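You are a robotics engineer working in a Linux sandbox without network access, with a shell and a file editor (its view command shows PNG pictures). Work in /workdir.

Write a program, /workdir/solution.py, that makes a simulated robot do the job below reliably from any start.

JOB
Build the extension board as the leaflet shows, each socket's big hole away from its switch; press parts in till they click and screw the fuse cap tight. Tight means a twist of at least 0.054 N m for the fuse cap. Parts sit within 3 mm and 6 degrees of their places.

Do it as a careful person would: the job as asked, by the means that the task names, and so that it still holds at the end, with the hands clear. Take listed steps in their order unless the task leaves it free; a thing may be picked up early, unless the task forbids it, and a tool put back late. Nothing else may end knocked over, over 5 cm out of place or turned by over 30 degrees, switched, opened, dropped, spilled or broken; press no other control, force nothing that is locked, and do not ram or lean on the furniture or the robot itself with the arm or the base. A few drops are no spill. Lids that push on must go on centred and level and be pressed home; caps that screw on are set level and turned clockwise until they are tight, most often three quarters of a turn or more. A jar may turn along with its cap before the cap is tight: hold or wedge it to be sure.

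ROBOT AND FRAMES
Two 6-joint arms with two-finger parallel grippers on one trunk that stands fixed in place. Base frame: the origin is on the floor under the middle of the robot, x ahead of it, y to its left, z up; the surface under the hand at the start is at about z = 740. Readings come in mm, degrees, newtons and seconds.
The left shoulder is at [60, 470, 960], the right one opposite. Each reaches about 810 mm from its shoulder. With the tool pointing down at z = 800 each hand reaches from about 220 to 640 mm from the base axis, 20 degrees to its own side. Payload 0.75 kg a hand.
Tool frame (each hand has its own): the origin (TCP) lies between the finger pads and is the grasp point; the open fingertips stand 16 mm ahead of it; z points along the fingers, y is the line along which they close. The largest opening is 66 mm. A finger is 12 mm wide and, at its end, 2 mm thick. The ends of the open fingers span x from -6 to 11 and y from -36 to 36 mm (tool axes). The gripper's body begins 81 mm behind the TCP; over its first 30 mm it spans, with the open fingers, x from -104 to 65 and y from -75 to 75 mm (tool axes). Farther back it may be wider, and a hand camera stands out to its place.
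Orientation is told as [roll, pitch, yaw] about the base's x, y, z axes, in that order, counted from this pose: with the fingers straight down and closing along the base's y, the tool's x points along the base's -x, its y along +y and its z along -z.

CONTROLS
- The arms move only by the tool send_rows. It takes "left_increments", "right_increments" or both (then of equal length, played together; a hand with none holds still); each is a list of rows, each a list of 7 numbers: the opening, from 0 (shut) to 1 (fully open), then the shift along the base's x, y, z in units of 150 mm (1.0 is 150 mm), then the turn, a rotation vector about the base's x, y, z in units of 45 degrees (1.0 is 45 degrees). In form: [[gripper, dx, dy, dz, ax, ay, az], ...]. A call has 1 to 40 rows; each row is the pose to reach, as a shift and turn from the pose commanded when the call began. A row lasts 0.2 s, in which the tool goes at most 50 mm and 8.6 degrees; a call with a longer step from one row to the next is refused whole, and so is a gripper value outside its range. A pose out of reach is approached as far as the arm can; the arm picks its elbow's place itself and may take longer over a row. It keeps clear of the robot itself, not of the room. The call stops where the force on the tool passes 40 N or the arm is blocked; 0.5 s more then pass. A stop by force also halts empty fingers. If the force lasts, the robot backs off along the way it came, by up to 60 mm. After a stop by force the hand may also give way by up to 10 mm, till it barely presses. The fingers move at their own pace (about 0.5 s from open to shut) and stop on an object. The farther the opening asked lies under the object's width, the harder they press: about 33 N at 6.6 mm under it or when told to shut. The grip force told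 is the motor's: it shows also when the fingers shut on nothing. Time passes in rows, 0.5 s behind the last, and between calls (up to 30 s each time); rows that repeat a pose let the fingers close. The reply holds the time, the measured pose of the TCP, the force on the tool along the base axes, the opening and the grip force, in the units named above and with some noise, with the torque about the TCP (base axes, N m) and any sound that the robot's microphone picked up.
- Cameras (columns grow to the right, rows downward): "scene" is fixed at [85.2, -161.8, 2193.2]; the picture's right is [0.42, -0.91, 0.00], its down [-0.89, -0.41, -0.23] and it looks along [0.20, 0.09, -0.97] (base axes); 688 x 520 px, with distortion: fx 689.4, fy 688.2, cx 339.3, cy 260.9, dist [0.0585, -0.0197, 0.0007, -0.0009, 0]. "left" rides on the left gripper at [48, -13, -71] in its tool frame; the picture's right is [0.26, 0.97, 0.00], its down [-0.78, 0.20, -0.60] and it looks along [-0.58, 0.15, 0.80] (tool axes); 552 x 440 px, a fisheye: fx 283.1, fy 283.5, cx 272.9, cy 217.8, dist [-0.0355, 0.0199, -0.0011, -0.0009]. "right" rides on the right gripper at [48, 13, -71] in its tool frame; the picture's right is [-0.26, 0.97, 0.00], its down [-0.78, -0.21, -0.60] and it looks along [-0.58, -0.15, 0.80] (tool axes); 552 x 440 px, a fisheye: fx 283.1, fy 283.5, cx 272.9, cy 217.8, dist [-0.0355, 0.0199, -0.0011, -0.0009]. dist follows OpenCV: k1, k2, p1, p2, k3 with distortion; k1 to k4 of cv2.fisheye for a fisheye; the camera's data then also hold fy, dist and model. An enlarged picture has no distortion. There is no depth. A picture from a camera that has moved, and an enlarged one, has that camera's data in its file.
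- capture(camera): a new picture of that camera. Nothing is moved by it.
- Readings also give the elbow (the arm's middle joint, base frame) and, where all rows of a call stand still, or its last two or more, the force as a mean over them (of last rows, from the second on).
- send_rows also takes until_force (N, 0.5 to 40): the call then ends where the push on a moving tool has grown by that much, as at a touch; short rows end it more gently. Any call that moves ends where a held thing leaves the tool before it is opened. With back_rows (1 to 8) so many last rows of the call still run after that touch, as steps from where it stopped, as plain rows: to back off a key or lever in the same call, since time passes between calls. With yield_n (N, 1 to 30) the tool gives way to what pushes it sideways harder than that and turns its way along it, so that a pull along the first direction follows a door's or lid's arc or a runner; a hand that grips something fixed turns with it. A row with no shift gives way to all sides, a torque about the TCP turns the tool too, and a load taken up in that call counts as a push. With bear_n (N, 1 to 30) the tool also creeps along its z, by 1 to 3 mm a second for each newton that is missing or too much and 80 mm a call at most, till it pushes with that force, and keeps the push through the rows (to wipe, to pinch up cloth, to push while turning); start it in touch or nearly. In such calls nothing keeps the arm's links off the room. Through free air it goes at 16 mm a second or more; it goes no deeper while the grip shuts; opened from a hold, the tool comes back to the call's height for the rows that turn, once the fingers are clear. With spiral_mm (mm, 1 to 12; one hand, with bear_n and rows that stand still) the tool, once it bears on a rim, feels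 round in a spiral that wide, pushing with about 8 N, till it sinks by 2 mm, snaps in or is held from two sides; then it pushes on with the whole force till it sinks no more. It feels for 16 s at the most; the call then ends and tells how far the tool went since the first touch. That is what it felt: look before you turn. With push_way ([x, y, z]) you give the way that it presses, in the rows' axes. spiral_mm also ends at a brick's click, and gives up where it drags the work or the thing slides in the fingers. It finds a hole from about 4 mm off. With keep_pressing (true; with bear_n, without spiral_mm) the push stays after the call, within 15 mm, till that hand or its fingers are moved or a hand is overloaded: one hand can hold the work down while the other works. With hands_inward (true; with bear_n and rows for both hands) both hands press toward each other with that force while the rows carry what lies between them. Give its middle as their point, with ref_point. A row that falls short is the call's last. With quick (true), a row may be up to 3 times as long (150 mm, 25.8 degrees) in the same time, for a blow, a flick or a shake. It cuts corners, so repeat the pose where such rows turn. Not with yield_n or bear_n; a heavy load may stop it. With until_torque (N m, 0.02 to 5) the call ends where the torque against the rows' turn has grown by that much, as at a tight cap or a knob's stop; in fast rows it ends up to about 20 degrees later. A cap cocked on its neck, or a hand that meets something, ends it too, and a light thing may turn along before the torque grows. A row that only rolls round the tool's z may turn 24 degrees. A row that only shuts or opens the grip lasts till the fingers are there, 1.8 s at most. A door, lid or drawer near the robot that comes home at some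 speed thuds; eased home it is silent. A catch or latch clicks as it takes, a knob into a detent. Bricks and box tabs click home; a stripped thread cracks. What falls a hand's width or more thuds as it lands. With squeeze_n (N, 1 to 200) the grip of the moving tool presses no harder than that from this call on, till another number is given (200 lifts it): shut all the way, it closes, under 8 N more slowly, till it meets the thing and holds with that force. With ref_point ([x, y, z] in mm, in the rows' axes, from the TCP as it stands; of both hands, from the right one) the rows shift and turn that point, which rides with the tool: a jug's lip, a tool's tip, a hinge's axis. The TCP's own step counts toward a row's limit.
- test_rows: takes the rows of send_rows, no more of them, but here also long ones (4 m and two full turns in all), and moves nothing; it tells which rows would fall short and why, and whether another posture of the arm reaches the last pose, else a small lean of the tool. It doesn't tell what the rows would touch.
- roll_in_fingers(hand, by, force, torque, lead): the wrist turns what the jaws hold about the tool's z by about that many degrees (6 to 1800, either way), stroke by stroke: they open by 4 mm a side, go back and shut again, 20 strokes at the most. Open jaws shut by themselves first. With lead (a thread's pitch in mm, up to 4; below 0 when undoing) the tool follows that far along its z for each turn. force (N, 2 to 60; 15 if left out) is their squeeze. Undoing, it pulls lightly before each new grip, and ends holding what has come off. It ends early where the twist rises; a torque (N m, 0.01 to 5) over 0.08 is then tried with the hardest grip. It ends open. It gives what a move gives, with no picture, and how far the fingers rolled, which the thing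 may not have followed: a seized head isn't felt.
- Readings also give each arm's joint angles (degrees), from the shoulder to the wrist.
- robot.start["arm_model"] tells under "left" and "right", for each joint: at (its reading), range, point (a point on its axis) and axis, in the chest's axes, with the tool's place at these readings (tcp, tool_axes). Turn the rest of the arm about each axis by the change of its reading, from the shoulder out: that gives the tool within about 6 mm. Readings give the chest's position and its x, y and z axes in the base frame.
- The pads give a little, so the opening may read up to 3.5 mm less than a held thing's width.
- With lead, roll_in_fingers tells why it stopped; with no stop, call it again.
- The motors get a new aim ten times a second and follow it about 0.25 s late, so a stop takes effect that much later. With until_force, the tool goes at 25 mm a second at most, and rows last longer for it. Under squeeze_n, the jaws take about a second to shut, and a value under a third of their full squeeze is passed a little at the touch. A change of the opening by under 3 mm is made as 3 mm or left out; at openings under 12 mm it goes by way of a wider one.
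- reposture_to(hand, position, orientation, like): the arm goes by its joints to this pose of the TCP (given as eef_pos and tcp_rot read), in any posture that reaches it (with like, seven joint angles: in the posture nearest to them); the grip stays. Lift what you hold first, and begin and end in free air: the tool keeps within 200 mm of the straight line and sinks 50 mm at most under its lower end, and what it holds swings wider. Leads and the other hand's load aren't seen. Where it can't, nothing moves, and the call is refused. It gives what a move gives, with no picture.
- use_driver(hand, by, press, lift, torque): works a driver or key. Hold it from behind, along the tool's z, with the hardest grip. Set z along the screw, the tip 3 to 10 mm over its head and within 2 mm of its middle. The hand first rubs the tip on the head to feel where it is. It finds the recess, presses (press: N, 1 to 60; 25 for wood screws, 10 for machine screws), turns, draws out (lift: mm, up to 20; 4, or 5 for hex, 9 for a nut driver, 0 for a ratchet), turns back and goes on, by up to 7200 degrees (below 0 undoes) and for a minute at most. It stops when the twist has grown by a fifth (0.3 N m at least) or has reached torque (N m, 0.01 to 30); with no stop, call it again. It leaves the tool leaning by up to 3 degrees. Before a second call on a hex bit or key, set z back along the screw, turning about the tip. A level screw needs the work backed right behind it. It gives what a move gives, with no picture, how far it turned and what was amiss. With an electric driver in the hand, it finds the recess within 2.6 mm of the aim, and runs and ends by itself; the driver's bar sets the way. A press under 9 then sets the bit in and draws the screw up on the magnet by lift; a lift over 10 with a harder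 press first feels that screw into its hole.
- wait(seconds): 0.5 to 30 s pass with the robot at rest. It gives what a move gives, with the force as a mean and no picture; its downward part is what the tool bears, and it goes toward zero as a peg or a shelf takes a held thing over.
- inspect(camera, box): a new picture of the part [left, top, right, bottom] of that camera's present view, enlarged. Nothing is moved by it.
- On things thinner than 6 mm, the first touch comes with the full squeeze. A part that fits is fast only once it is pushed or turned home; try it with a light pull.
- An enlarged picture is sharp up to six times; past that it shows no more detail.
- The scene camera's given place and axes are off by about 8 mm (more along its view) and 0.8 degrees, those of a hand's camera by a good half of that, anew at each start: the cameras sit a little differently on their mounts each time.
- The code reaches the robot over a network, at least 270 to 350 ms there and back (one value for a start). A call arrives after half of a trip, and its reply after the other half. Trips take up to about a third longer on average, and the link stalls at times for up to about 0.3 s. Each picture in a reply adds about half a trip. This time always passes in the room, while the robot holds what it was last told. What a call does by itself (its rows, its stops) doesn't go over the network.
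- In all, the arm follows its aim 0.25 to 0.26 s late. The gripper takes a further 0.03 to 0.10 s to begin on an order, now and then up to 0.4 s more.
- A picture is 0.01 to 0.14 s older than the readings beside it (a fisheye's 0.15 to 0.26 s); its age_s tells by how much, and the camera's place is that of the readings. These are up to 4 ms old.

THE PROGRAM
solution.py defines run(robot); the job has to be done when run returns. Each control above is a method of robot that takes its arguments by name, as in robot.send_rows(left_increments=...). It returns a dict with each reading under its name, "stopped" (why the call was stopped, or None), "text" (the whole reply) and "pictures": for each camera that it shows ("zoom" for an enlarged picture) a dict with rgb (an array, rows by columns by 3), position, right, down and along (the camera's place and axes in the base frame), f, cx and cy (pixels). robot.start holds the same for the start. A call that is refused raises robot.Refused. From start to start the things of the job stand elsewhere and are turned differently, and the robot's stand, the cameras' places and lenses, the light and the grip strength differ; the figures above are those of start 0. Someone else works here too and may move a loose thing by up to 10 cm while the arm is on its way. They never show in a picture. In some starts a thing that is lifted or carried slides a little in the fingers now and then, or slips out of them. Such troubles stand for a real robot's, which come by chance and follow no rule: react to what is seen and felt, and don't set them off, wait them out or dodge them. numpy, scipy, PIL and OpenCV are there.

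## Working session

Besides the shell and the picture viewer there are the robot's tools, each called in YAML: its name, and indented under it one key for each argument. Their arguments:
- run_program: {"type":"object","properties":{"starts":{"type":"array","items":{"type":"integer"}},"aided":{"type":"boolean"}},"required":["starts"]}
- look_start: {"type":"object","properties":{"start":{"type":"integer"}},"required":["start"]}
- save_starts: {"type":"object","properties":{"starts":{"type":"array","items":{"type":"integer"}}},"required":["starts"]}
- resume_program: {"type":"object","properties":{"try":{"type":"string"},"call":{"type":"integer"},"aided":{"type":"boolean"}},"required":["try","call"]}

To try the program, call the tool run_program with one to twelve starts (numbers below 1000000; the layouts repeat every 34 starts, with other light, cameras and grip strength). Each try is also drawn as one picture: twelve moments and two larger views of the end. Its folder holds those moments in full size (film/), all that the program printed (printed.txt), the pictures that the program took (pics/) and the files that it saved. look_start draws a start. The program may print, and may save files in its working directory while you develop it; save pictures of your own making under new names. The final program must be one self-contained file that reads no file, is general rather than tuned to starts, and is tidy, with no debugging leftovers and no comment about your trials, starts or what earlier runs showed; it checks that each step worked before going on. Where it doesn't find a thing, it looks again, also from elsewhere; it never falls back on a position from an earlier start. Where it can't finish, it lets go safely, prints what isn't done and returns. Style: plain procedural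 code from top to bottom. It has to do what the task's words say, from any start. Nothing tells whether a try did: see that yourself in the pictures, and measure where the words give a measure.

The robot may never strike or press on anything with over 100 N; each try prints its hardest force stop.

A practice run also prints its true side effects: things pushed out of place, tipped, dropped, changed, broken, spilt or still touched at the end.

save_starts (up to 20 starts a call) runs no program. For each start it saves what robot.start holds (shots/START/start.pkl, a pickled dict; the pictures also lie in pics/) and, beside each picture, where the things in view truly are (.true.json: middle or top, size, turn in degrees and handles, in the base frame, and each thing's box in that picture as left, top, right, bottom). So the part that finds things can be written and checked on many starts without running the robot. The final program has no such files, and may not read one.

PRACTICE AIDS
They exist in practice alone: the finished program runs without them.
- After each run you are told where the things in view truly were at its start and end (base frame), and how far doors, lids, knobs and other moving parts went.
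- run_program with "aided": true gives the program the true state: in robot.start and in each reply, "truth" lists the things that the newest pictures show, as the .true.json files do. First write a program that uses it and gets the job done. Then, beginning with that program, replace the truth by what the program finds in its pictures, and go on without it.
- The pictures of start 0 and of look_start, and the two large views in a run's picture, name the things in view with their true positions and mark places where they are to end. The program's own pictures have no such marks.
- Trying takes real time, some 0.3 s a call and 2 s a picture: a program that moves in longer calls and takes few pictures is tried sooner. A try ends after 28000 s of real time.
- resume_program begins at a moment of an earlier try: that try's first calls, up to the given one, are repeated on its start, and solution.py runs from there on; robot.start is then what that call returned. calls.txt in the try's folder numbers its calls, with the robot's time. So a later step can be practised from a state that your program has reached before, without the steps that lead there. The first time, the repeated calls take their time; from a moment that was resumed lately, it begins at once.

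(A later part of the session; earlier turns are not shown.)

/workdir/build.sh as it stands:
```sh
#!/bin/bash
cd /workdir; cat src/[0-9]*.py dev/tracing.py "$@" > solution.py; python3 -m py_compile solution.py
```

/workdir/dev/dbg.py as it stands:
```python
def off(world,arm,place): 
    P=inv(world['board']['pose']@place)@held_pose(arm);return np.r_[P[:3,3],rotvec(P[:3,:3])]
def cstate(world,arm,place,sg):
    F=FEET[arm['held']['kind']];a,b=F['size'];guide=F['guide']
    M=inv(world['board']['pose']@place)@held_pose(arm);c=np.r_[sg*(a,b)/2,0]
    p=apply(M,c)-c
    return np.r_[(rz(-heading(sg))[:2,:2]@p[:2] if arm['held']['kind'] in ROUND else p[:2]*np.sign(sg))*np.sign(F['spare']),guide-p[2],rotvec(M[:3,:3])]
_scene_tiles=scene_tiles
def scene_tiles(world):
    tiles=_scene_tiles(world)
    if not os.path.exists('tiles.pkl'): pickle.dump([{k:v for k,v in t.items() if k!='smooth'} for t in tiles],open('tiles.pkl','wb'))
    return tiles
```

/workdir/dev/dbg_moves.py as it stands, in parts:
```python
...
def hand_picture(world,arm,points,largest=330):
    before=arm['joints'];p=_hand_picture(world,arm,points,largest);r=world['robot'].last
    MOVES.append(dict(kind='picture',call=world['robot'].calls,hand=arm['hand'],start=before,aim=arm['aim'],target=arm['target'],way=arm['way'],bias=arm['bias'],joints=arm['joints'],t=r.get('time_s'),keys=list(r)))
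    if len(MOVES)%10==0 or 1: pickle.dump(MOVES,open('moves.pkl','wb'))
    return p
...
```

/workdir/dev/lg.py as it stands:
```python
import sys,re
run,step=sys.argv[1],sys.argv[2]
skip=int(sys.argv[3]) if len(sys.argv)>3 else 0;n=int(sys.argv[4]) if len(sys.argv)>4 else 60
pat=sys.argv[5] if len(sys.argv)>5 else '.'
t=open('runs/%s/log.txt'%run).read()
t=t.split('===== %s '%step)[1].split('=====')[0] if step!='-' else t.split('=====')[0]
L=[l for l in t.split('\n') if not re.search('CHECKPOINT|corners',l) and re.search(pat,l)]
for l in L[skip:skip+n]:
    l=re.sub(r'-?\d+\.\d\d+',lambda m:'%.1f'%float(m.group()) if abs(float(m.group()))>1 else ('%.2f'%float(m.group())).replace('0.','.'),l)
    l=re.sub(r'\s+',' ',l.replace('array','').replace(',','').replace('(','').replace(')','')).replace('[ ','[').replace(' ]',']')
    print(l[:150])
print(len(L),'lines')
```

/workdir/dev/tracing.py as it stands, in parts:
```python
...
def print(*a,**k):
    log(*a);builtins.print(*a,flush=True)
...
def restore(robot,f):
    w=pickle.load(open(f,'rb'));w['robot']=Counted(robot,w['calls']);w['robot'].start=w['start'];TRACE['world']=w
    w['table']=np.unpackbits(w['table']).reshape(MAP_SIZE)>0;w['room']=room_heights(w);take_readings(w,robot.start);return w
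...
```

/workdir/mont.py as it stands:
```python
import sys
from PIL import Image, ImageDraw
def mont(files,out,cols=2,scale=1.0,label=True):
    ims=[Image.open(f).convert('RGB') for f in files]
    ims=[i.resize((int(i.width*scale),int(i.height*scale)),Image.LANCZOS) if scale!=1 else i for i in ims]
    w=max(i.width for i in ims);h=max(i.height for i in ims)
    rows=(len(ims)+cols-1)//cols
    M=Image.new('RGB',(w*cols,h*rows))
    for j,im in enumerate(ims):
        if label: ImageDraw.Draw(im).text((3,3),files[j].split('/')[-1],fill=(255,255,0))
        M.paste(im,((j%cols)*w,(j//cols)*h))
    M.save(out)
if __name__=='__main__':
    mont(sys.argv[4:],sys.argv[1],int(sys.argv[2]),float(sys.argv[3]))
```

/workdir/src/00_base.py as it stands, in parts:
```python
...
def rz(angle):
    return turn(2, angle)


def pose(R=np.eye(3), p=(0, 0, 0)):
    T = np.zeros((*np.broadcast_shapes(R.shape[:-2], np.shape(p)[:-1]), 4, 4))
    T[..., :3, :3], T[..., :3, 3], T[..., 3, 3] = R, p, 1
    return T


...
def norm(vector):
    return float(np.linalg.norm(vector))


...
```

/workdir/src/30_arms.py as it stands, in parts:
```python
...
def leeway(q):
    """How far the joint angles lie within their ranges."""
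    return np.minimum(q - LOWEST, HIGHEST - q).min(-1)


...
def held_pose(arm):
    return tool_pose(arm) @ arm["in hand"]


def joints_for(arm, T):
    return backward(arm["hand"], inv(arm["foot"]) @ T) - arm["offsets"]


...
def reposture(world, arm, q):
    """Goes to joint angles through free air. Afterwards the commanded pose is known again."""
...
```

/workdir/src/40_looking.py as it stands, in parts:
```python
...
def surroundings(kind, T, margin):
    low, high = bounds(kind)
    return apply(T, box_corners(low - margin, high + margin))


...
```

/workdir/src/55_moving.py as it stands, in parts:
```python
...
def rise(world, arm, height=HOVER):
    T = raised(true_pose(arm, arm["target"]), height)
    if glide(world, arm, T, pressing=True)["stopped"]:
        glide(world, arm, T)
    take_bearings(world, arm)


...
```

```bash
cd /workdir && python3 mont.py /tmp/m.png 2 1.0 runs/054_start7/o071.jpg runs/054_start7/o074.jpg runs/054_start7/o077.jpg runs/054_start7/o080.jpg; cat src/15_parts.py | head -100; for s in 2 6 13 16 26 28; do echo == $s; python3 dev/lg.py 054_start$s 4 0 200 'in\?|press|above \[|seat|TRIES|ROBOT|plan' | cut -c1-170; done
```

```text
# ---------------------------------------------------------------- the parts
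# The board's frame has its origin under the middle of the shell, x along its length away from the
# surge guard and y toward the sockets. Each part's frame has its origin under its middle.

COLUMNS = (-56, -4, 48, 100)
RAIL_PLACES = {"live rail": (-27, "red"), "neutral rail": (0, "dark"), "earth rail": (27, "green")}
SHELL_WALL = prism(rectangle(268, 112, radius=4.8), 0, 34, "ivory", [rectangle(260.3, 104.3)])


def shell_faces():
    faces = SHELL_WALL + prism(rectangle(260.8, 104.8), 0.5, 6, "floor")
    for y, colour in RAIL_PLACES.values():
        faces += patch(rectangle(168, 12, 20, y), 6, colour)
        for end in (1, -1):
            faces += prism(rectangle(3, 18.5, 20 + end * 102, y), 6, 13, "clip")
            for side in (1, -1):
                faces += prism(rectangle(14, 2.8, 20 + end * 93.7, y + side * 8), 6, 13, "clip")
    faces += prism(rectangle(30.7, 46.5, -108), 6, 11.6, "clip", [rectangle(25, 41, -108)])
    return faces + patch(rectangle(22, 36, -108), 6, "orange")


def rail_faces(colour):
    faces = prism(rectangle(200, 12), 0, 3.5, colour) + prism(rectangle(196, 7.7), 3.5, 15.3, colour)
    faces += patch(rectangle(188, 2.2), 15.3, "brass")
    for k in range(4):
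        faces += prism(rectangle(9, 5.4, (k - 1.5) * 52), 15.3, 16, "brass")
    return faces


def plate_holes(socket, switch, charger, holder, lamp):
    holes = [rectangle(*charger, -106, 24), circle(holder, -113, -30), circle(lamp, -86, -30)]
    for x in COLUMNS:
        holes += [rectangle(*socket, x, 24), rectangle(*switch, x, -30)]
    return holes


def module_faces(body, head, colour):
    """The edges are slightly rounded, so the boxes are drawn a trifle smaller than they are."""
    return (prism(rectangle(*np.subtract(body, 0.4)), 0.1, 16, "dark")
            + prism(rectangle(*np.subtract(head, 0.2), radius=1.1), 16, 27.9, colour))


def charger_faces():
    faces = module_faces((18, 40), (22, 45), "grey")
    for y in (9.5, -9.5):
        faces += patch(rectangle(7, 13.6, 0, y), 27.9, "white") + patch(rectangle(5.4, 12, 0, y), 28, "black")
    return faces


FUSE_IN_BLOCK = at(55, 0, 4)


def block_faces():
    return prism(rectangle(159.8, 35.8, radius=1.5), 0, 16, "wood",
                 [circle(11.4, -55), circle(15.2, 0), circle(8.3, 55)])


# Sections of a finger in the tool's frame: z, its span in x, and its span outward from the pad.
FINGER = np.array([(16, -2.2, 7.8, 0, 1.7), (-14, -13.4, 13.5, 3.1, 15.6), (-35, -30, 26, 4, 25),
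                   (-80, -33, 28, 4, 30)])


def finger_faces(opening):
    """The two fingers in the tool's frame, a little larger than they are."""
    faces = []
    for side in (1, -1):
        rings = []
        for z, x0, x1, y0, y1 in FINGER + (1, -1.2, 1.2, -0.8, 1):
            low, high = sorted((side * (opening / 2 + y0), side * (opening / 2 + y1)))
            rings.append(np.array([(x1, high, z), (x0, high, z), (x0, low, z), (x1, low, z)]))
        faces += [([rings[0]], "black", True)]
        for end, root in zip(rings, rings[1:]):
            faces += walls(root, end, "black")
    return faces


FACES = {
    "shell": shell_faces(),
    **{name: rail_faces(colour) for name, (_, colour) in RAIL_PLACES.items()},
    "surge guard": prism(rectangle(23.8, 39.8, radius=1.2), 0.1, 15.9, "orange"),
    "frame": prism(rectangle(268, 112, radius=4.5), 5, 11, "dark",
                   plate_holes((37, 41), (19, 26), (19, 41), 15, 11)),
    "charger": charger_faces(),
    "socket": module_faces((36, 40), (44, 45), "white") + patch(circle(8.3, 0, 11.7), 27.9, "black")
    + patch(circle(5.9, 9.5, -10.5), 27.9, "black") + patch(circle(5.9, -9.5, -10.5), 27.9, "black"),
    "switch": module_faces((18, 25), (22, 30), "white") + prism(rectangle(15.8, 23.8), 27.9, 28.9, "rocker"),
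    "holder": lathe([(11.6, 0, "dark"), (14, 1.2, "dark"), (14, 16, "dark"), (19.6, 16, "dark"), (19.6, 28, "dark"),
                     (12.1, 28, "dark"), (12.1, 36, "brass")]) + patch(circle(7), 36, "black"),
    "lamp": lathe([(8.2, 0, "dark"), (10, 1, "dark"), (10, 16, "dark"), (14, 16, "green"), (14, 28.4, "green"),
                   (11.1, 30, "green")]),
    "cover": prism(rectangle(268, 112, radius=4.8), 0, 10, "blue",
                   plate_holes((45.4, 46.4), (23.4, 31.4), (23.4, 46.4), 21, 15)),
    "fuse": lathe([(4.8, 0, "steel"), (6, 0.6, "steel"), (6, 7, "steel"), (5.8, 7.1, "white"), (5.8, 24.9, "white"),
                   (6, 25, "steel"), (6, 31.4, "steel"), (4.8, 32, "steel")]),
    "cap": lathe([(22.3, 0, "dark"), (22.3, 22.3, "dark"), (20.4, 23.3, "dark")]),
    "block": block_faces(),
}
MODELS = {name: solid(faces) for name, faces in FACES.items()}


== 2
[216] plan frame left True 1.0 20.5 30 [626.2 509.7 740.] [451.2 132.6 768.6] tilts [0 0] 
[237] above [-1 -1] [-4.5 -3.4 -3.2 4.7 -1.9 -.08] 
[250] in? 3.6 [-1.4 -1.8 1.9 -.51 .52 .17] 
[260] above [-1 1] [-3.1 -3.8 -3.0 -4.7 -2.0 -.02] 
[273] in? 1.9 [-1.4 2.6 1.4 -.25 -.13 -.96] 
[273] TRIES frame 2 
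[275] ROBOT send_rows heard: snap
[275] press 12 [-.61 -.51 -.74 -.31 -.09 -0.] [1. -0.7 19.9] 
8 lines
== 6
[236] plan frame left True 1.0 20.5 30 [619.9 555.1 740.] [493.4 150.8 770.4] tilts [0 1] 
[254] above [1 -1] [-3.5 -3.5 -2.7 4.9 1.9 .08] 
[267] in? 5.6 [5.8 -3.6 2.7 -.92 -0.9 -.13] 
[276] above [1 1] [-4.0 -3.5 -1.4 -4.9 2.3 .06] 
[289] in? 6.0 [2.9 .33 3.2 .73 -.91 -.17] 
[298] above [-1 1] [-2.9 -3.8 -1.8 -5.0 -2.0 -.01] 
[311] in? 6.3 [-2.1 3.0 3.7 .74 .86 -.31] 
[322] above [-1 -1] [-4.0 -4.0 -3.1 5.2 -2. .05] 
[335] in? 1.8 [-1.5 -.98 1.4 -.26 -.07 .14] 
[335] TRIES frame 4 
[337] press 12 [.59 -.25 .84 -.12 -.29 -.02] [-1. 1.2 15.7] 
[338] ROBOT send_rows heard: snap
[338] press 20 [.49 .35 -.16 -.12 -.29 -.03] [3.6 -1.4 26.6] 
13 lines
== 13
[305] plan frame left True 1.0 20.5 30 [501.3 426.6 740.] [446.6 65.0 769.7] tilts [0 0] 
[324] above [-1 -1] [-3.0 -2.5 -3.4 5.0 -1.9 .06] 
[337] in? 2.5 [-1.9 -1.1 1.9 -.31 .15 .03] 
[337] TRIES frame 1 
[339] press 12 [.21 .09 .78 -0.1 -.01 .01] [-1.1 -0.4 17.4] 
[340] ROBOT send_rows heard: snap
[340] press 20 [.19 .58 -0.4 -0. 0.1 .11] [5.8 -5.8 26.3] 
7 lines
== 16
[297] plan frame left True 1.0 20.5 30 [584.7 558.0 740.] [484.3 188.6 770.2] tilts [0 1] 
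[315] above [-1 1] [-3.0 -3.4 -1.1 -4.9 -2.0 0.] 
[329] in? 2.1 [-7.3 5.4 1.1 .64 .16 .34] 
[329] TRIES frame 1 
[331] press 12 [.29 0.1 .16 0.1 -0.1 -0.] [2.7 -1.7 17.7] 
[332] press 20 [.28 .19 .16 .19 -0.2 -.01] [3.5 -3.1 26.5] 
[333] press 27 [.25 .18 -.15 .39 -0.4 -.11] [4.6 -3.3 32.6] 
7 lines
== 26
[233] plan frame left True 1.0 20.5 30 [548.4 498.4 740.] [444.1 184.3 770.1] tilts [0 0] 
[251] above [-1 1] [-4.1 -3.2 -4.4 -4.7 -1.9 -.08] 
[264] in? 5.2 [-2.9 3.3 2.2 .32 1.2 -.31] 
[273] above [1 -1] [-3.2 -3.6 -5.1 5.2 1.7 -.11] 
[286] in? 6.1 [5.3 -3.3 3.4 -1.1 -.74 -.56] 
[295] above [-1 -1] [-3.2 -3.1 -3.4 5.1 -2.2 .01] 
[308] in? 2.8 [-2.9 -0.3 1.7 -.04 .46 .11] 
[308] TRIES frame 3 
[310] press 12 [.19 .21 1.6 0.1 .01 -0.] [-2.3 1.3 16.8] 
[311] press 20 [-.04 .42 1.4 .32 -.17 0.] [-1.9 1.2 24.4] 
[312] ROBOT send_rows heard: snap
[312] press 27 [-.33 .42 .46 .32 -.17 -0.1] [2.6 -2.3 28.6] 
12 lines
== 28
[230] plan frame left True 1.0 20.5 30 [450.4 340.9 740.5] [427.5 16.0 769.3] tilts [5 5] 
[251] above [1 -1] [-3.5 -3.3 -1.3 5.1 2.2 .04] 
[264] in? 3.0 [6.7 -7.5 2.3 -.31 -.19 -.05] 
[275] above [1 1] [-4.2 -3.9 -5.3 -5.2 2.0 .13] 
[288] in? 2.8 [.59 -1.1 2.8 .01 -.01 -.14] 
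[288] TRIES frame 2 
[290] press 12 [.26 -.47 1.1 .18 -.51 -.14] [-6. 6.6 17.8] 
[291] ROBOT send_rows heard: snap
[291] press 20 [.01 -.14 -.29 .47 -.93 -0.3] [-6.9 4.9 22.5] 
9 lines
```

View /tmp/m.png

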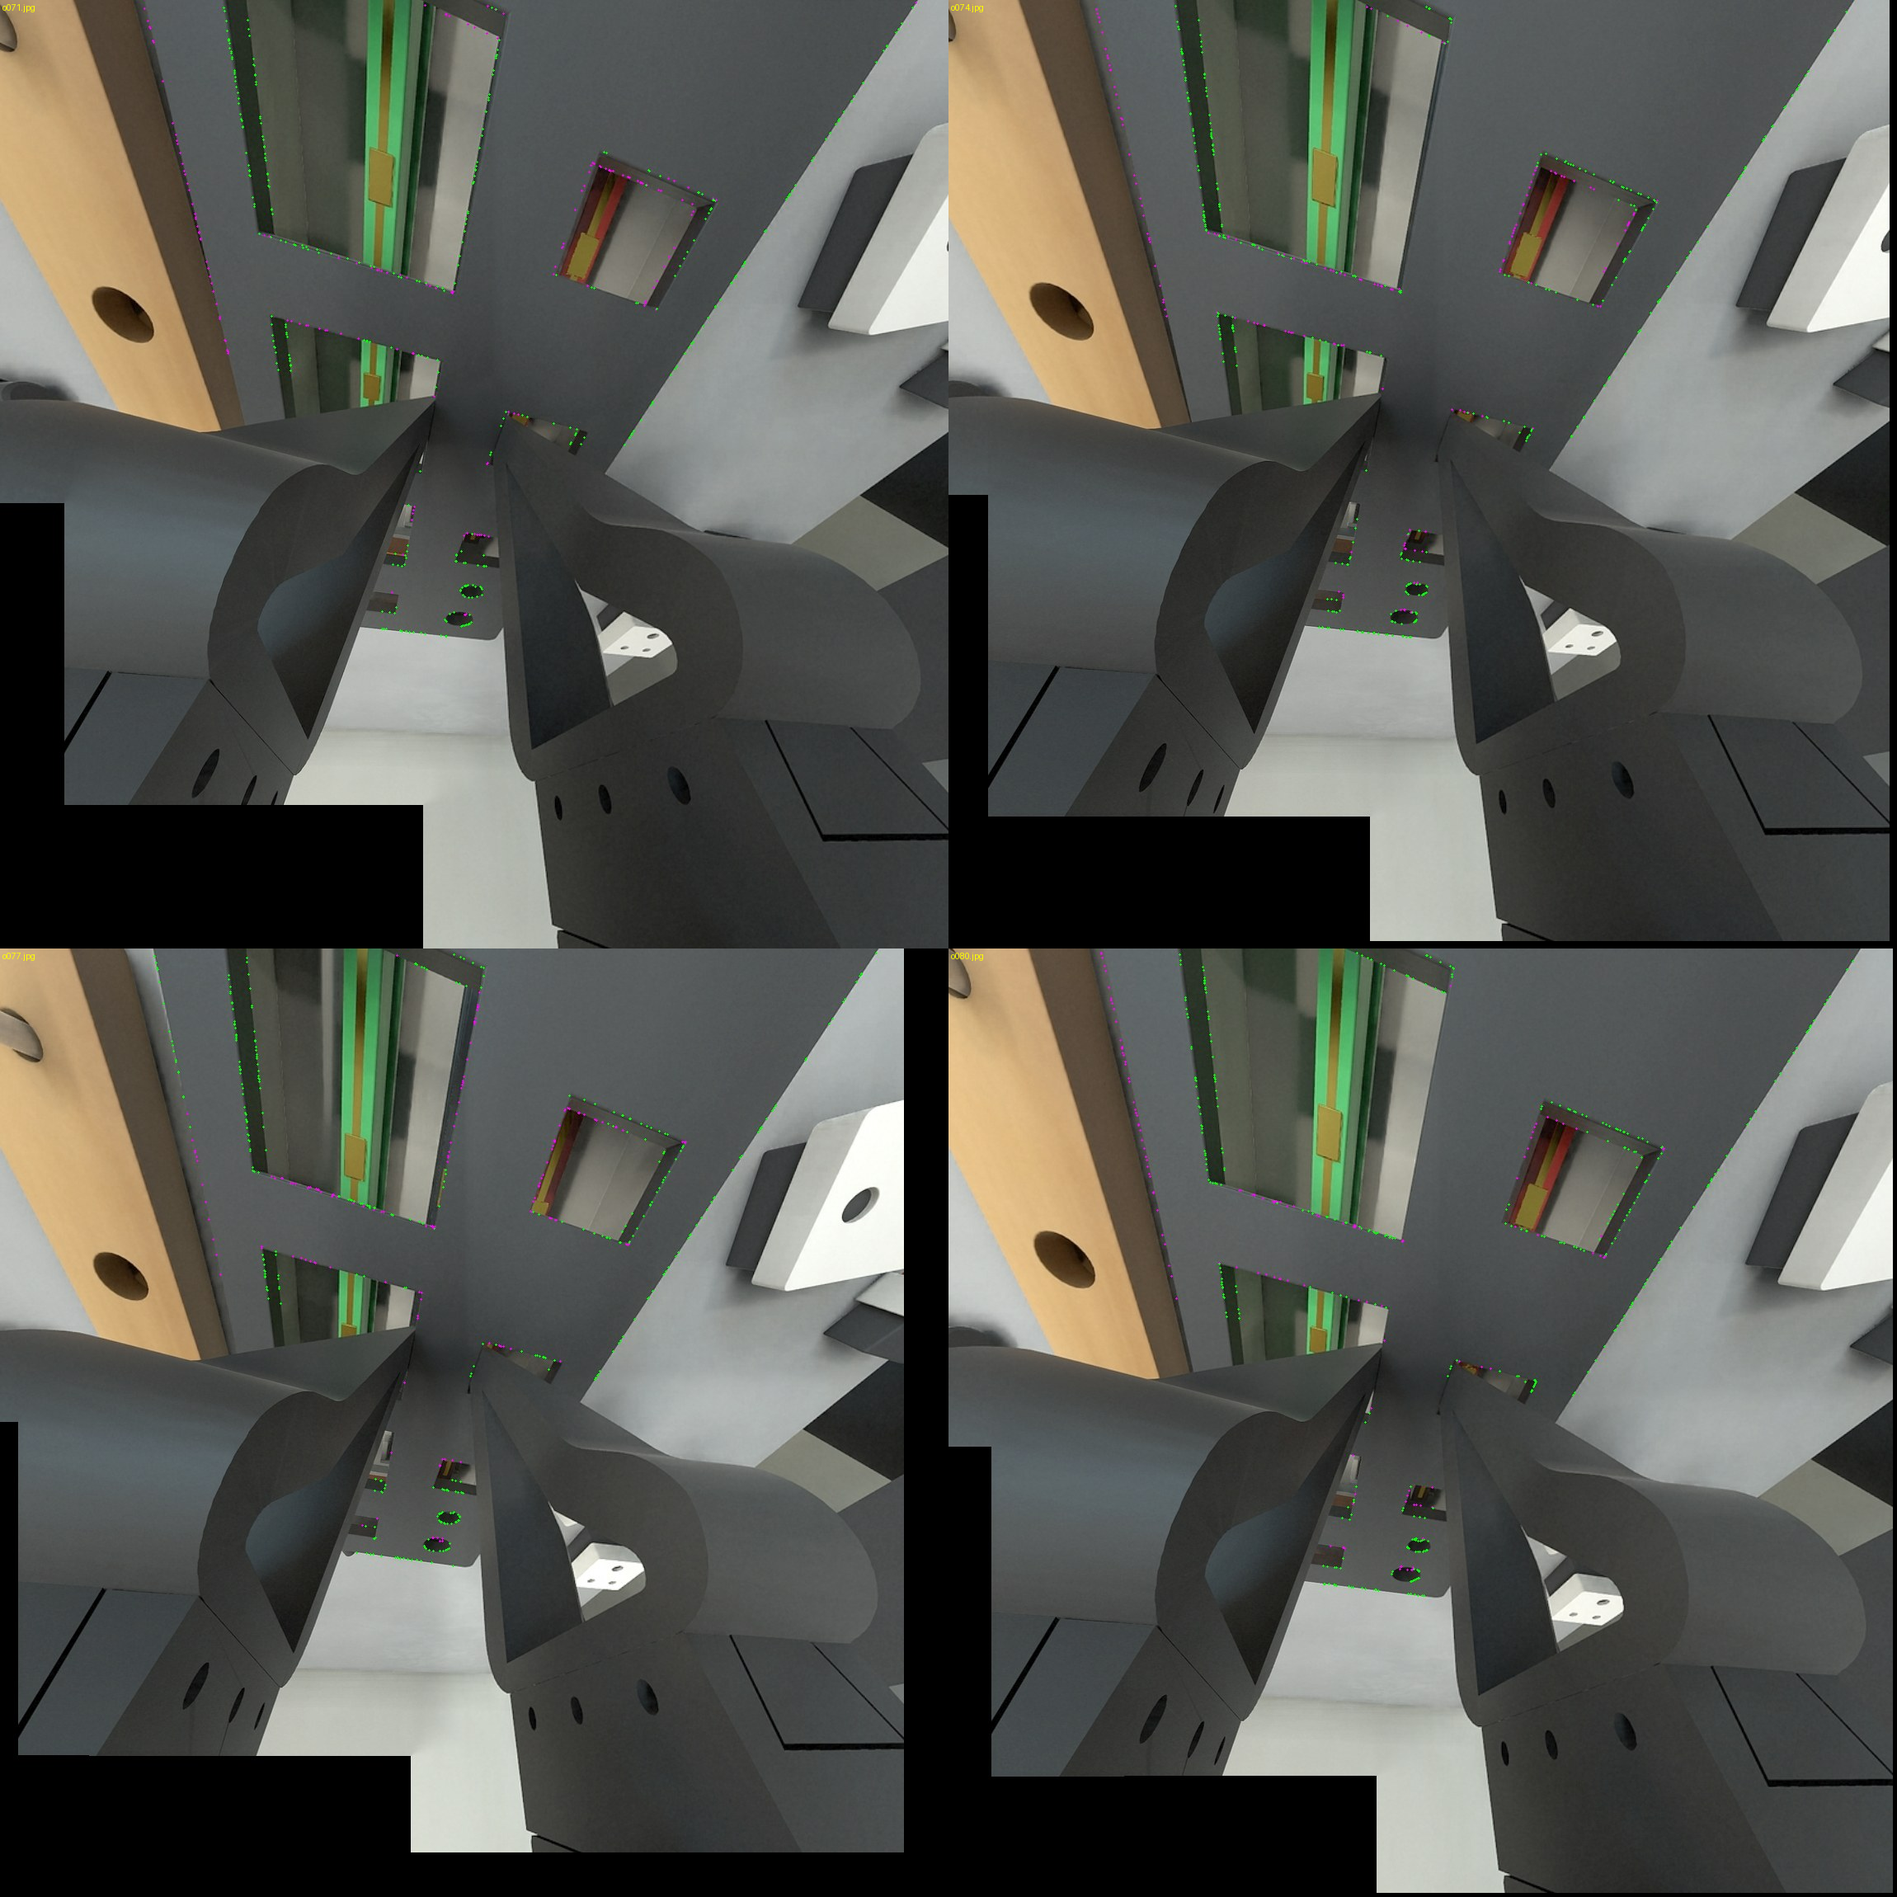

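```bash
cd /workdir && cat src/30_arms.py src/40_looking.py src/55_moving.py
```

```text
# ---------------------------------------------------------------- the arms
# Joint angles are those that the motors read. An arm's calibration turns them into true poses.
# The joints are soft, so a motor's aim has to lead the joint by its friction, sag and load.

SHOULDERS = {"left": np.array([60.0, 470.0, 960.0]), "right": np.array([60.0, -470.0, 960.0])}
CAMERA_PLACES = {"left": (48, -12.7, -71), "right": (48, 12.7, -71)}
UPPER_ARM = np.array([59.55, 0.0, 300.0])
FOREARM, WRIST = 300.0, 199.8
DOWN = np.diag([-1.0, 1.0, -1.0])
LOWEST = np.array([-165.0, -25.0, 20.0, -130.0, 16.0, -166.0])
HIGHEST = np.array([165.0, 71.5, 165.0, 130.0, 119.0, 166.0])
STIFFNESS = np.array([43.0, 265.0, 227.0, 10.0, 37.0, 10.0])
FULL_OPENING = 66.0


def forward(hand, q):
    R = rz(q[..., 0]) @ ry(q[..., 1])
    p = SHOULDERS[hand] + R @ UPPER_ARM
    R = R @ ry(q[..., 2])
    p = p + R[..., 2] * FOREARM
    R = R @ rz(q[..., 3]) @ ry(q[..., 4]) @ rz(q[..., 5])
    return pose(R, p + R[..., 2] * WRIST)


def backward(hand, T):
    """The joint angles for a pose, with the elbow up; the arm is stretched if it is too far."""
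    wrist = T[..., :3, 3] - T[..., :3, 2] * WRIST - SHOULDERS[hand]
    upper, crank = np.hypot(UPPER_ARM[0], UPPER_ARM[2]), np.arctan2(UPPER_ARM[0], UPPER_ARM[2])
    cosine = np.clip(((wrist ** 2).sum(-1) - upper ** 2 - FOREARM ** 2) / (2 * upper * FOREARM), -1, 1)
    bend = np.arccos(cosine)
    lean = (np.arctan2(np.hypot(wrist[..., 0], wrist[..., 1]), wrist[..., 2]) - crank
            - np.arctan2(FOREARM * np.sin(bend), upper + FOREARM * cosine))
    q = [heading(wrist), lean / DEG, (bend + crank) / DEG]
    M = ry(-q[1] - q[2]) @ rz(-q[0]) @ T[..., :3, :3]
    return np.stack(q + [heading(M[..., 2]), np.arccos(np.clip(M[..., 2, 2], -1, 1)) / DEG,
                         heading(M[..., 2, :2] * (-1, 1))], -1)


def leeway(q):
    """How far the joint angles lie within their ranges."""
    return np.minimum(q - LOWEST, HIGHEST - q).min(-1)


def true_pose(arm, q):
    return arm["foot"] @ forward(arm["hand"], q + arm["offsets"])


def tool_pose(arm):
    return true_pose(arm, arm["joints"])


def held_pose(arm):
    return tool_pose(arm) @ arm["in hand"]


def joints_for(arm, T):
    return backward(arm["hand"], inv(arm["foot"]) @ T) - arm["offsets"]


def lag(q, way):
    """By how much the aims lead the joints while these move this way (-1 to 1 for each)."""
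    load = 0.84 * np.sin((q[1] + 11) * DEG) + 0.62 * np.sin((q[1] + q[2]) * DEG)
    load += 0.07 * (ry(q[1] + q[2]) @ rz(q[3]) @ ry(q[4]))[0, 2]
    friction = np.array([0.15, 0.15 + 0.6 * abs(load), 0.36, 0.17, 0.21, 0.1])
    return np.array([0, -0.03 - load, -0.42, 0, 0, 0]) + friction * way


def strain(arm, q, point, force):
    """By how much the aims lead the joints while this point of the tool pushes with a force."""
    local = apply(inv(true_pose(arm, q)), point)
    motion = (apply(true_pose(arm, q + np.eye(6) * 0.01), local[None])[:, 0] - point) / (10 * DEG)
    return motion @ force / STIFFNESS / DEG


def given_pose(picture):
    axes = np.array([picture["right"], picture["down"], picture["along"]]).T
    return pose(Rotation.from_matrix(axes).as_matrix(), picture["position"])


def read_pose(reply, hand):
    roll, pitch, yaw = reply[hand + "_tcp_rot"]
    return pose(rz(yaw) @ ry(pitch) @ rx(roll) @ DOWN, reply[hand + "_eef_pos"])


def take_readings(world, reply):
    for hand, arm in world["arms"].items():
        arm["joints"] = backward(hand, read_pose(reply, hand))
        arm["opening"] = reply[hand + "_opening"]
        arm["force"] = np.array(reply[hand + "_wrist_force"])
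    return reply


def new_arm(start, hand):
    """The camera's given place is shifted against the tool's reading, by the same amount in all postures."""
    lens, read = start["pictures"][hand], read_pose(start, hand)
    camera = pose((inv(read) @ given_pose(lens))[:3, :3], CAMERA_PLACES[hand])
    return {"hand": hand, "offsets": np.zeros(6), "foot": np.eye(4), "lens error": np.eye(4), "lens": lens,
            "camera": camera, "camera shift": (given_pose(lens) - read @ camera)[:3, 3],
            "bias": np.zeros(6), "grip": FULL_OPENING, "held": None, "clicks": 0}


def reposture(world, arm, q):
    """Goes to joint angles through free air. Afterwards the commanded pose is known again."""
    T = forward(arm["hand"], q)
    sign = -1 if arm["hand"] == "left" else 1
    reply = world["robot"].reposture_to(
        hand=arm["hand"], position=T[:3, 3].tolist(),
        orientation=Rotation.from_matrix(T[:3, :3] @ DOWN).as_euler("xyz", degrees=True).tolist(),
        like=[float(angle) for angle in (sign * q[0], q[1], 0, q[2], sign * q[3], q[4], sign * q[5])])
    arm.update(aim=q, target=q, way=np.zeros(6), unsure=False)
    return take_readings(world, reply)


def play(world, arm, aims, **options):
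    """Sends the motors through these aims, one to a row or more where the step is long."""
    hand = arm["hand"]
    path = [arm["aim"]]
    for q in aims:
        count = 1
        while True:
            steps = np.linspace(path[-1], q, count + 1)
            poses = forward(hand, steps)
            twists = [twist_to(A, B) for A, B in zip(poses, poses[1:])]
            longest = max(max(norm(twist[:3]) / 46, norm(twist[3:]) / 8.2) for twist in twists)
            if longest <= 1:
                break
            count = max(count + 1, int(count * longest))
        path += list(steps[1:])
    for first in range(0, len(path) - 1, 40):
        poses = forward(hand, np.array(path[first:first + 41]))
        rows = [[arm["grip"] / FULL_OPENING, *(twist_to(poses[0], T) / np.repeat((150, 45), 3)).tolist()]
                for T in poses[1:]]
        reply = take_readings(world, world["robot"].send_rows(**{hand + "_increments": rows}, **options))
        arm["aim"] = path[first + len(rows)]
        arm["clicks"] += reply["text"].count("snap")
        if reply["stopped"] or "out of reach" in reply["text"]:
            arm.update(aim=arm["joints"], target=arm["joints"], way=np.zeros(6), unsure=True)
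            break
    return reply


# ---------------------------------------------------------------- pictures

def make_picture(rgb, f, centre, T):
    return {"rgb": rgb, "f": f, "centre": np.asarray(centre, float), "pose": T,
            "smooth": cv2.GaussianBlur(rgb.astype(np.float32), (0, 0), 1.0)}


def enlarge(world, camera, lens, points, largest):
    """Enlarged pictures that hold these points (camera frame), each of so many pixels' width at most."""
    points = points[points[:, 2] > NEAR]
    if not len(points):
        return []
    slopes = points[:, :2] / points[:, 2:]
    radius = np.linalg.norm(slopes, axis=1, keepdims=True) + 1e-9
    if camera == "scene":
        slopes = slopes * (1 + lens["dist"][0] * np.minimum(radius, 1) ** 2)
    else:
        slopes = slopes * np.arctan(radius) / radius
    pixels = slopes * lens["f"] + (lens["cx"], lens["cy"])
    size = np.array(lens["rgb"].shape[1::-1])
    low, high = np.maximum(pixels.min(0), 0), np.minimum(pixels.max(0), size)
    if (high - low < 12).any():
        return []
    xs, ys = (np.linspace(a, b - 12, int((b - a) / largest) + 2).astype(int).tolist() for a, b in zip(low, high))
    zooms = [world["robot"].inspect(camera=camera, box=[x0, y0, x1 + 12, y1 + 12])["pictures"]["zoom"]
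             for x0, x1 in zip(xs, xs[1:]) for y0, y1 in zip(ys, ys[1:])]
    return [make_picture(zoom["rgb"], zoom["f"], (zoom["cx"] - 0.5, zoom["cy"] - 0.5), given_pose(zoom))
            for zoom in zooms]


def lens_matrix(picture):
    (cx, cy), f = picture["centre"], picture["f"]
    return np.array([[f, 0, cx], [0, f, cy], [0, 0, 1]]) @ picture["pose"][:3, :3].T


def joined(pictures, view, size):
    """Pictures that were taken from one place, as another view from there of this width and height."""
    total, weight = np.zeros((*size[::-1], 3), np.float32), np.zeros(size[::-1], np.float32)
    for picture in pictures:
        H = lens_matrix(view) @ np.linalg.inv(lens_matrix(picture))
        inner = np.pad(np.ones(np.array(picture["rgb"].shape[:2]) - 4, np.uint8), 2)
        share = cv2.warpPerspective(cv2.distanceTransform(inner, cv2.DIST_L1, 3) ** 2, H, size.tolist())
        total += cv2.warpPerspective(picture["rgb"], H, size.tolist()) * share[..., None]
        weight += share
    view = make_picture((total / (weight[..., None] + 1e-6)).astype(np.uint8), view["f"], view["centre"], view["pose"])
    return {**view, "covered": weight > 0.5}


def panorama(pictures):
    """Joins enlarged parts of one camera's view."""
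    slopes = np.vstack([([(0, 0), picture["rgb"].shape[1::-1]] - picture["centre"]) / picture["f"] for picture in pictures])
    slopes = np.clip(slopes, -1.7, 1.7)
    f = min(max(picture["f"] for picture in pictures), 1150 / np.ptp(slopes, axis=0).max())
    view = {"f": f, "centre": -slopes.min(0) * f, "pose": pictures[-1]["pose"]}
    return joined(pictures, view, (np.ptp(slopes, axis=0) * f).astype(int))


def hand_picture(world, arm, points, largest=330):
    pictures = enlarge(world, arm["hand"], arm["lens"], apply(inv(tool_pose(arm) @ arm["camera"]), points), largest)
    if not pictures:
        raise Setback(f"the {arm['hand']} camera doesn't look at the work")
    picture = panorama(pictures) if len(pictures) > 1 else pictures[0]
    read, given = forward(arm["hand"], arm["joints"]), shifted(picture["pose"], -arm["camera shift"])
    creep = (given - read @ arm["camera"])[:3, 3]
    arm["joints"] = backward(arm["hand"], shifted(read, creep))
    picture["mounted"] = inv(forward(arm["hand"], arm["joints"])) @ given
    picture["pose"] = tool_pose(arm) @ arm["lens error"] @ picture["mounted"]
    return picture


def fingers(arm):
    """The fingers as a thing that hides others."""
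    return solid(finger_faces(arm["opening"])), tool_pose(arm)


def surroundings(kind, T, margin):
    low, high = bounds(kind)
    return apply(T, box_corners(low - margin, high + margin))


def box_corners(low, high):
    return np.array([(x, y, z) for x in (low[0], high[0]) for y in (low[1], high[1]) for z in (low[2], high[2])])


def top_view(pictures, low, high):
    """Joins pictures that were taken from one place into a view straight down, a pixel to a mm of table."""
    eye = pictures[0]["pose"][:3, 3]
    view = {"f": eye[2] - TABLE, "centre": (np.array(high) - eye[:2])[::-1],
            "pose": pose(np.array([[0, -1, 0], [-1, 0, 0], [0, 0, -1.0]]), eye)}
    return joined(pictures, view, np.subtract(high, low).astype(int)[::-1])


WORK_LOW, WORK_HIGH = (150, -580), (810, 800)


def scene_tiles(world):
    lens, tiles = world["robot"].start["pictures"]["scene"], []
    xs, ys = np.linspace(WORK_LOW[0], WORK_HIGH[0], 3), np.linspace(WORK_LOW[1], WORK_HIGH[1], 5)
    for x0, x1 in zip(xs, xs[1:]):
        for y0, y1 in zip(ys, ys[1:]):
            corners = box_corners((x0 - 10, y0 - 10, TABLE), (x1 + 10, y1 + 10, TABLE))
            tiles += enlarge(world, "scene", lens, apply(inv(given_pose(lens)), corners), 1000)
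    return tiles


# ---------------------------------------------------------------- moving

PARKED = {hand: backward(hand, pose(rz(-side * 97) @ DOWN, (30, side * 235, 1010)))
          for hand, side in zip(HANDS, (1, -1))}
ASIDE = {hand: backward(hand, pose(rz(side * 20) @ DOWN, (330, side * 520, 1050))) for hand, side in zip(HANDS, (1, -1))}
HOVER = 50.0
MOST_BIAS = np.array([0.5, 0.45, 0.6, 1.0, 1.0, 1.0])


def follow(world, arm, path, extra=0.0, pressing=False, **options):
    """Takes the joints through a path, leading each by its friction; extra is added to the aims."""
    aims = []
    for q in path:
        arm["way"] = np.clip(arm["way"] + (q - arm["target"]) / 0.1, -1, 1)
        arm["target"] = q
        aims.append(q + lag(q, arm["way"]) + arm["bias"])
    reply = play(world, arm, np.array(aims) + extra, **options)
    if arm["held"] and (arm["opening"] < arm["held width"] / 2 or "left the tool" in reply["text"]):
        thing = arm["held"]
        thing["pose"], thing["state"], arm["held"] = held_pose(arm), "dropped", None
        raise Setback(f"the {thing['kind']} has slipped out of the fingers")
    if reply["stopped"] and not pressing:
        raise Setback(f"the {arm['hand']} arm was stopped: {reply['stopped']}")
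    return reply


def take_bearings(world, arm):
    """After a stop the commanded pose is only roughly known. This settles it; the hand must be in free air."""
    if arm["unsure"]:
        reposture(world, arm, np.clip(arm["joints"] + lag(arm["joints"], 0), LOWEST, HIGHEST))


def resample(arm, corners, step, ease=0):
    """Joint angles along a path with corners, about so many mm apart, the first and last steps shorter."""
    lengths = [0]
    for a, b in zip(corners, corners[1:]):
        tips = apply(true_pose(arm, np.linspace(a, b, 9)), np.zeros((1, 3)))[:, 0]
        turned = max(norm(twist_to(true_pose(arm, a), true_pose(arm, b))[3:]), 0.7 * np.abs(b - a).max())
        lengths.append(lengths[-1] + max(np.linalg.norm(np.diff(tips, axis=0), axis=1).sum(), 6 * turned, 0.01))
    count = int(np.ceil(lengths[-1] / step)) + ease
    speeds = np.minimum(np.minimum(np.arange(count) + 1, count - np.arange(count)), ease + 1)
    stations = np.cumsum(speeds) / speeds.sum() * lengths[-1]
    return np.stack([np.interp(stations, lengths, column) for column in np.array(corners).T], 1)


def drawn_in(arm, q, up, inward):
    T = shifted(true_pose(arm, q), UP * up - rz(q[0])[:, 0] * inward)
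    wanted = joints_for(arm, T)
    wanted[3:] = q[3:] + np.clip(wrap(wanted[3:] - q[3:]), -20, 20)
    return np.clip(wanted, LOWEST + 2, HIGHEST - 2)


def travel(world, arm, goal):
    """Goes to joint angles by the lowest way round that keeps well clear of everything."""
    take_bearings(world, arm)
    maps, points, start = relief(world), hand_points(arm), arm["target"]
    routes = []
    for up, inward in ((0, 0), (30, 0), (70, 20), (120, 50), (90, 120), (170, 140), (150, 230)):
        corners = [start, drawn_in(arm, start, up, inward), drawn_in(arm, goal, up, inward), goal]
        if inward > 40:
            corners[1:-1] = [drawn_in(arm, start, 40, 10), *corners[1:-1], drawn_in(arm, goal, 40, 10)]
        gaps = clearances(maps, true_pose(arm, resample(arm, corners, 8)), points)
        routes.append((np.sum(gaps[2] < 20) + 20 * np.sum(gaps[1] < 8), len(routes), corners))
        if routes[-1][0] == 0:
            break
    arm["bias"] = np.zeros(6)
    return follow(world, arm, resample(arm, min(routes)[2], 40, ease=2))


def straight(arm, T, step):
    """Joint angles along the straight line to a pose, with short steps at both ends."""
    start = true_pose(arm, arm["target"])
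    twist = twist_to(start, T)
    count = int(np.ceil(max(norm(twist[:3]), 6 * norm(twist[3:])) / step)) + 2
    shares = (1 - np.cos(np.arange(1, count + 1) / count * np.pi)) / 2
    return np.clip(joints_for(arm, np.array([nudged(start, twist * share) for share in shares])), LOWEST, HIGHEST)


def glide(world, arm, T, step=10.0, **options):
    return follow(world, arm, straight(arm, T, step), **options)


def relax(world, arm):
    """Aims where the joints are, so that the hand no longer strains against what it touches."""
    arm["target"], arm["way"] = arm["joints"], np.zeros(6)
    follow(world, arm, [arm["target"]], pressing=True)


def rise(world, arm, height=HOVER):
    T = raised(true_pose(arm, arm["target"]), height)
    if glide(world, arm, T, pressing=True)["stopped"]:
        glide(world, arm, T)
    take_bearings(world, arm)


def miss(arm, T, points):
    """How far these points of the tool lie to the side of where they would be at T."""
    return np.linalg.norm((apply(tool_pose(arm), points) - apply(T, points))[:, :2], axis=1).max()


def arrive(world, arm, T, points, tolerance):
    """Comes down onto a pose, each joint moving as it will in the descent, and learns what is amiss."""
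    q = joints_for(arm, T)
    run_up = joints_for(arm, raised(T, 8)) - q
    run_up = np.where(run_up < 0, -1, 1) * np.maximum(np.abs(run_up), 0.4)
    for _ in range(5):
        follow(world, arm, q + run_up * np.array([1, 1, 1, 0.75, 0.5, 0.3, 0.15, 0.05, 0])[:, None])
        if miss(arm, T, points) < tolerance and abs(tool_pose(arm)[2, 3] - T[2, 3]) < 2 * tolerance:
            return True
        arm["bias"] = np.clip(arm["bias"] + 0.8 * (q - arm["joints"]), -MOST_BIAS, MOST_BIAS)
        tolerance *= 1.15
    return False


def sink(world, arm, T, point):
    """Goes straight down till a point of the tool is as low as at T or is held up, and learns what is amiss."""
    for share in (0.75, 1, 1):
        aimed = true_pose(arm, arm["target"])
        left, allowed = (apply(P, point)[2] - apply(T, point)[2] for P in (tool_pose(arm), raised(aimed, 2.5)))
        step = min(left * share, allowed)
        if step < 0.6:
            break
        follow(world, arm, np.linspace(arm["target"], joints_for(arm, raised(aimed, -step)), int(step / 2) + 2)[1:])
    q = joints_for(arm, T)
    arm["bias"], arm["target"] = arm["bias"] + arm["target"] - q, q


def set_grip(world, arm, opening, **options):
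    arm["grip"] = float(np.clip(opening, 0, FULL_OPENING))
    return follow(world, arm, [arm["target"]] * 3, **options)


def is_parked(arm):
    return norm(arm["target"] - PARKED[arm["hand"]]) < 10


def park(world, but=None):
    for hand, arm in world["arms"].items():
        if arm is not but and not is_parked(arm):
            travel(world, arm, PARKED[hand])


ATTITUDES = np.array([rz(way) @ ry(tilt) @ rz(roll - way) @ DOWN for tilt in (0, 15, 30, 45, 60)
                      for way in range(0, 360 if tilt else 1, 20) for roll in range(0, 360, 20)])


def viewpoints(arm, maps, target, distance):
    """Joint angles from which the hand's camera sees a point past the fingers, and each one's line of sight."""
    eye = arm["camera"][:3, 3]
    sight = (np.array([0, 0, 90]) - eye) / norm((0, 0, 90) - eye)
    poses = pose(ATTITUDES, target - ATTITUDES @ (eye + sight * distance))
    q = joints_for(arm, poses)
    fine = np.flatnonzero(leeway(q) > 4)
    fine = fine[clearances(maps[2:], poses[fine], hand_points(arm))[0] > 25]
    return q[fine], ATTITUDES[fine] @ sight


def share_in_sight(arm, tools, points):
    """For each pose of the tool, the share of these points that neither fingers nor held part hide from its camera."""
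    lens = {"f": 100, "centre": np.array([130, 90]), "pose": arm["camera"]}
    hiding = [(solid(finger_faces(arm["opening"])), np.eye(4))]
    hiding += [(MODELS[arm["held"]["kind"]], arm["in hand"])] if arm["held"] else []
    free = np.pad(draw(lens, hiding, (0, 0, 260, 180))[1] == 0, 1)
    pixels = np.clip(project(lens, apply(inv(tools), points))[0] + 1, 0, (261, 181)).astype(int)
    return free[pixels[..., 1], pixels[..., 0]].mean(1)


def bring_camera(world, points, distance, sights=(-UP,)):
    """Brings an empty hand to where it sees these points, about along one of these lines; None if none can."""
    maps, choices = relief(world), []
    for arm in [arm for arm in world["arms"].values() if not arm["held"]]:
        for far in (distance, distance + 70):
            q, lines = viewpoints(arm, maps, np.mean(points, 0), far)
            costs = np.arccos(np.minimum((lines @ np.transpose(sights)).max(1), 1)) / DEG + (far - distance) / 4
            costs += 12 * is_parked(arm) - 60 * share_in_sight(arm, true_pose(arm, q), points)
            choices += [(costs.min(), arm, q[costs.argmin()])] if len(q) else []
    if not choices:
        return None
    _, arm, q = min(choices, key=lambda choice: choice[0])
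    park(world, but=arm)
    travel(world, arm, q)
    return arm
```

```bash
cd /workdir && grep CHECKPOINT runs/054_start7/log.txt | head -12; cat > dev/r_under.py <<'E'
def run(robot):
    world=restore(robot,'/workdir/runs/054_start7/ck_above4.pkl')
    L,R=world['arms']['left'],world['arms']['right']
    rise(world,L,90)
    best=None
    def find(arm,p,z):
        out=[]
        for roll in range(0,360,15):
            zz=np.array(z,float)/norm(z);x=np.cross(zz,(0.01,0.02,1));x/=norm(x);y=np.cross(zz,x)
            T=pose(np.array([x,y,zz]).T@rz(roll),p);q=joints_for(arm,T);out.append((leeway(q),roll,q))
        return max(out,key=lambda o:o[0])
    a=find(L,(520,130,1020),(0.5,-1,-0.1));b=find(R,(600,-150,980),(0.2,1,-0.1));print(a,b)
    reposture(world,L,a[2]);reposture(world,R,b[2])
    r=robot.capture(camera='right');Image.fromarray(r['pictures']['right']['rgb']).save('u0.png')
    p=hand_picture(world,R,surroundings('frame',held_pose(L),15),200)
    Image.fromarray((255*(p['rgb']/255.)**.5).astype(np.uint8)).save('u1.png')
    pickle.dump({'p':{k:v for k,v in p.items() if k!='smooth'},'T':held_pose(L)},open('u1.pkl','wb'))
E
./build.sh dev/dbg.py dev/r_under.py
```

```text
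CHECKPOINT cal 81
CHECKPOINT above0 94
CHECKPOINT done0 186
CHECKPOINT above1 200
CHECKPOINT done1 224
CHECKPOINT above2 237
CHECKPOINT done2 262
CHECKPOINT above3 287
CHECKPOINT done3 307
CHECKPOINT above4 324
CHECKPOINT above4 449
```

resume_program:
  try: "054_start7"
  call: 449

```text
start 7: the program ran to its end; ended at 921 s after 6 calls; force stops 0; side effects: xb frame is still touched; picture: runs/055_start7/film.png
truly, at the start (base frame, mm): board shell middle [435.0, 30.0, 757.0], turned -90.0 degrees; earth rail middle [365.0, 325.0, 748.0], turned -85.0 degrees; neutral rail middle [320.0, 340.0, 748.0], turned -90.0 degrees; live rail middle [259.0, 336.0, 748.0], turned -106.0 degrees; cartridge fuse middle [545.0, -25.0, 760.0], turned -90.0 degrees; surge guard middle [349.0, -269.0, 748.0], turned 135.0 degrees; grid frame middle [562.0, 414.0, 746.0], turned -142.0 degrees; socket module middle [264.0, 183.0, 754.0], turned 180.0 degrees; switch module middle [343.0, -183.0, 751.0], turned -41.0 degrees; socket module middle [331.0, 95.0, 754.0], turned -133.0 degrees; switch module middle [606.0, -204.0, 751.0], turned 24.0 degrees; socket module middle [250.0, 108.0, 754.0], turned 179.0 degrees; switch module middle [289.0, -306.0, 751.0], turned 83.0 degrees; socket module middle [310.0, -48.0, 754.0], turned -66.0 degrees; switch module middle [238.0, -22.0, 751.0], turned 90.0 degrees; charging module middle [270.0, -188.0, 751.0], turned 132.0 degrees
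truly, at the end (base frame, mm): board shell middle [438.0, 28.0, 757.0], turned -91.0 degrees; earth rail middle [464.0, 8.0, 754.0], turned 89.0 degrees; neutral rail middle [437.0, 9.0, 754.0], turned 89.0 degrees; live rail middle [411.0, 9.0, 754.0], turned -91.0 degrees; cartridge fuse middle [545.0, -25.0, 760.0], turned -90.0 degrees; surge guard middle [439.0, 136.0, 754.0], turned -90.0 degrees; grid frame middle [529.0, 128.0, 1003.0], turned -153.0 degrees; socket module middle [264.0, 183.0, 754.0], turned 180.0 degrees; switch module middle [343.0, -183.0, 751.0], turned -41.0 degrees; socket module middle [331.0, 95.0, 754.0], turned -133.0 degrees; switch module middle [606.0, -204.0, 751.0], turned 24.0 degrees; socket module middle [250.0, 108.0, 754.0], turned 179.0 degrees; switch module middle [289.0, -306.0, 751.0], turned 83.0 degrees; socket module middle [310.0, -48.0, 754.0], turned -66.0 degrees; switch module middle [238.0, -22.0, 751.0], turned 90.0 degrees; charging module middle [270.0, -188.0, 751.0], turned 132.0 degrees
(np.float64(13.373813625413646), 0, array([ -21.79,   22.45,  103.86, -116.63,   50.94,   43.33])) (np.float64(26.213003760843762), 75, array([  14.24,   45.29,   70.25,   99.43,   63.25, -128.09]))
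```

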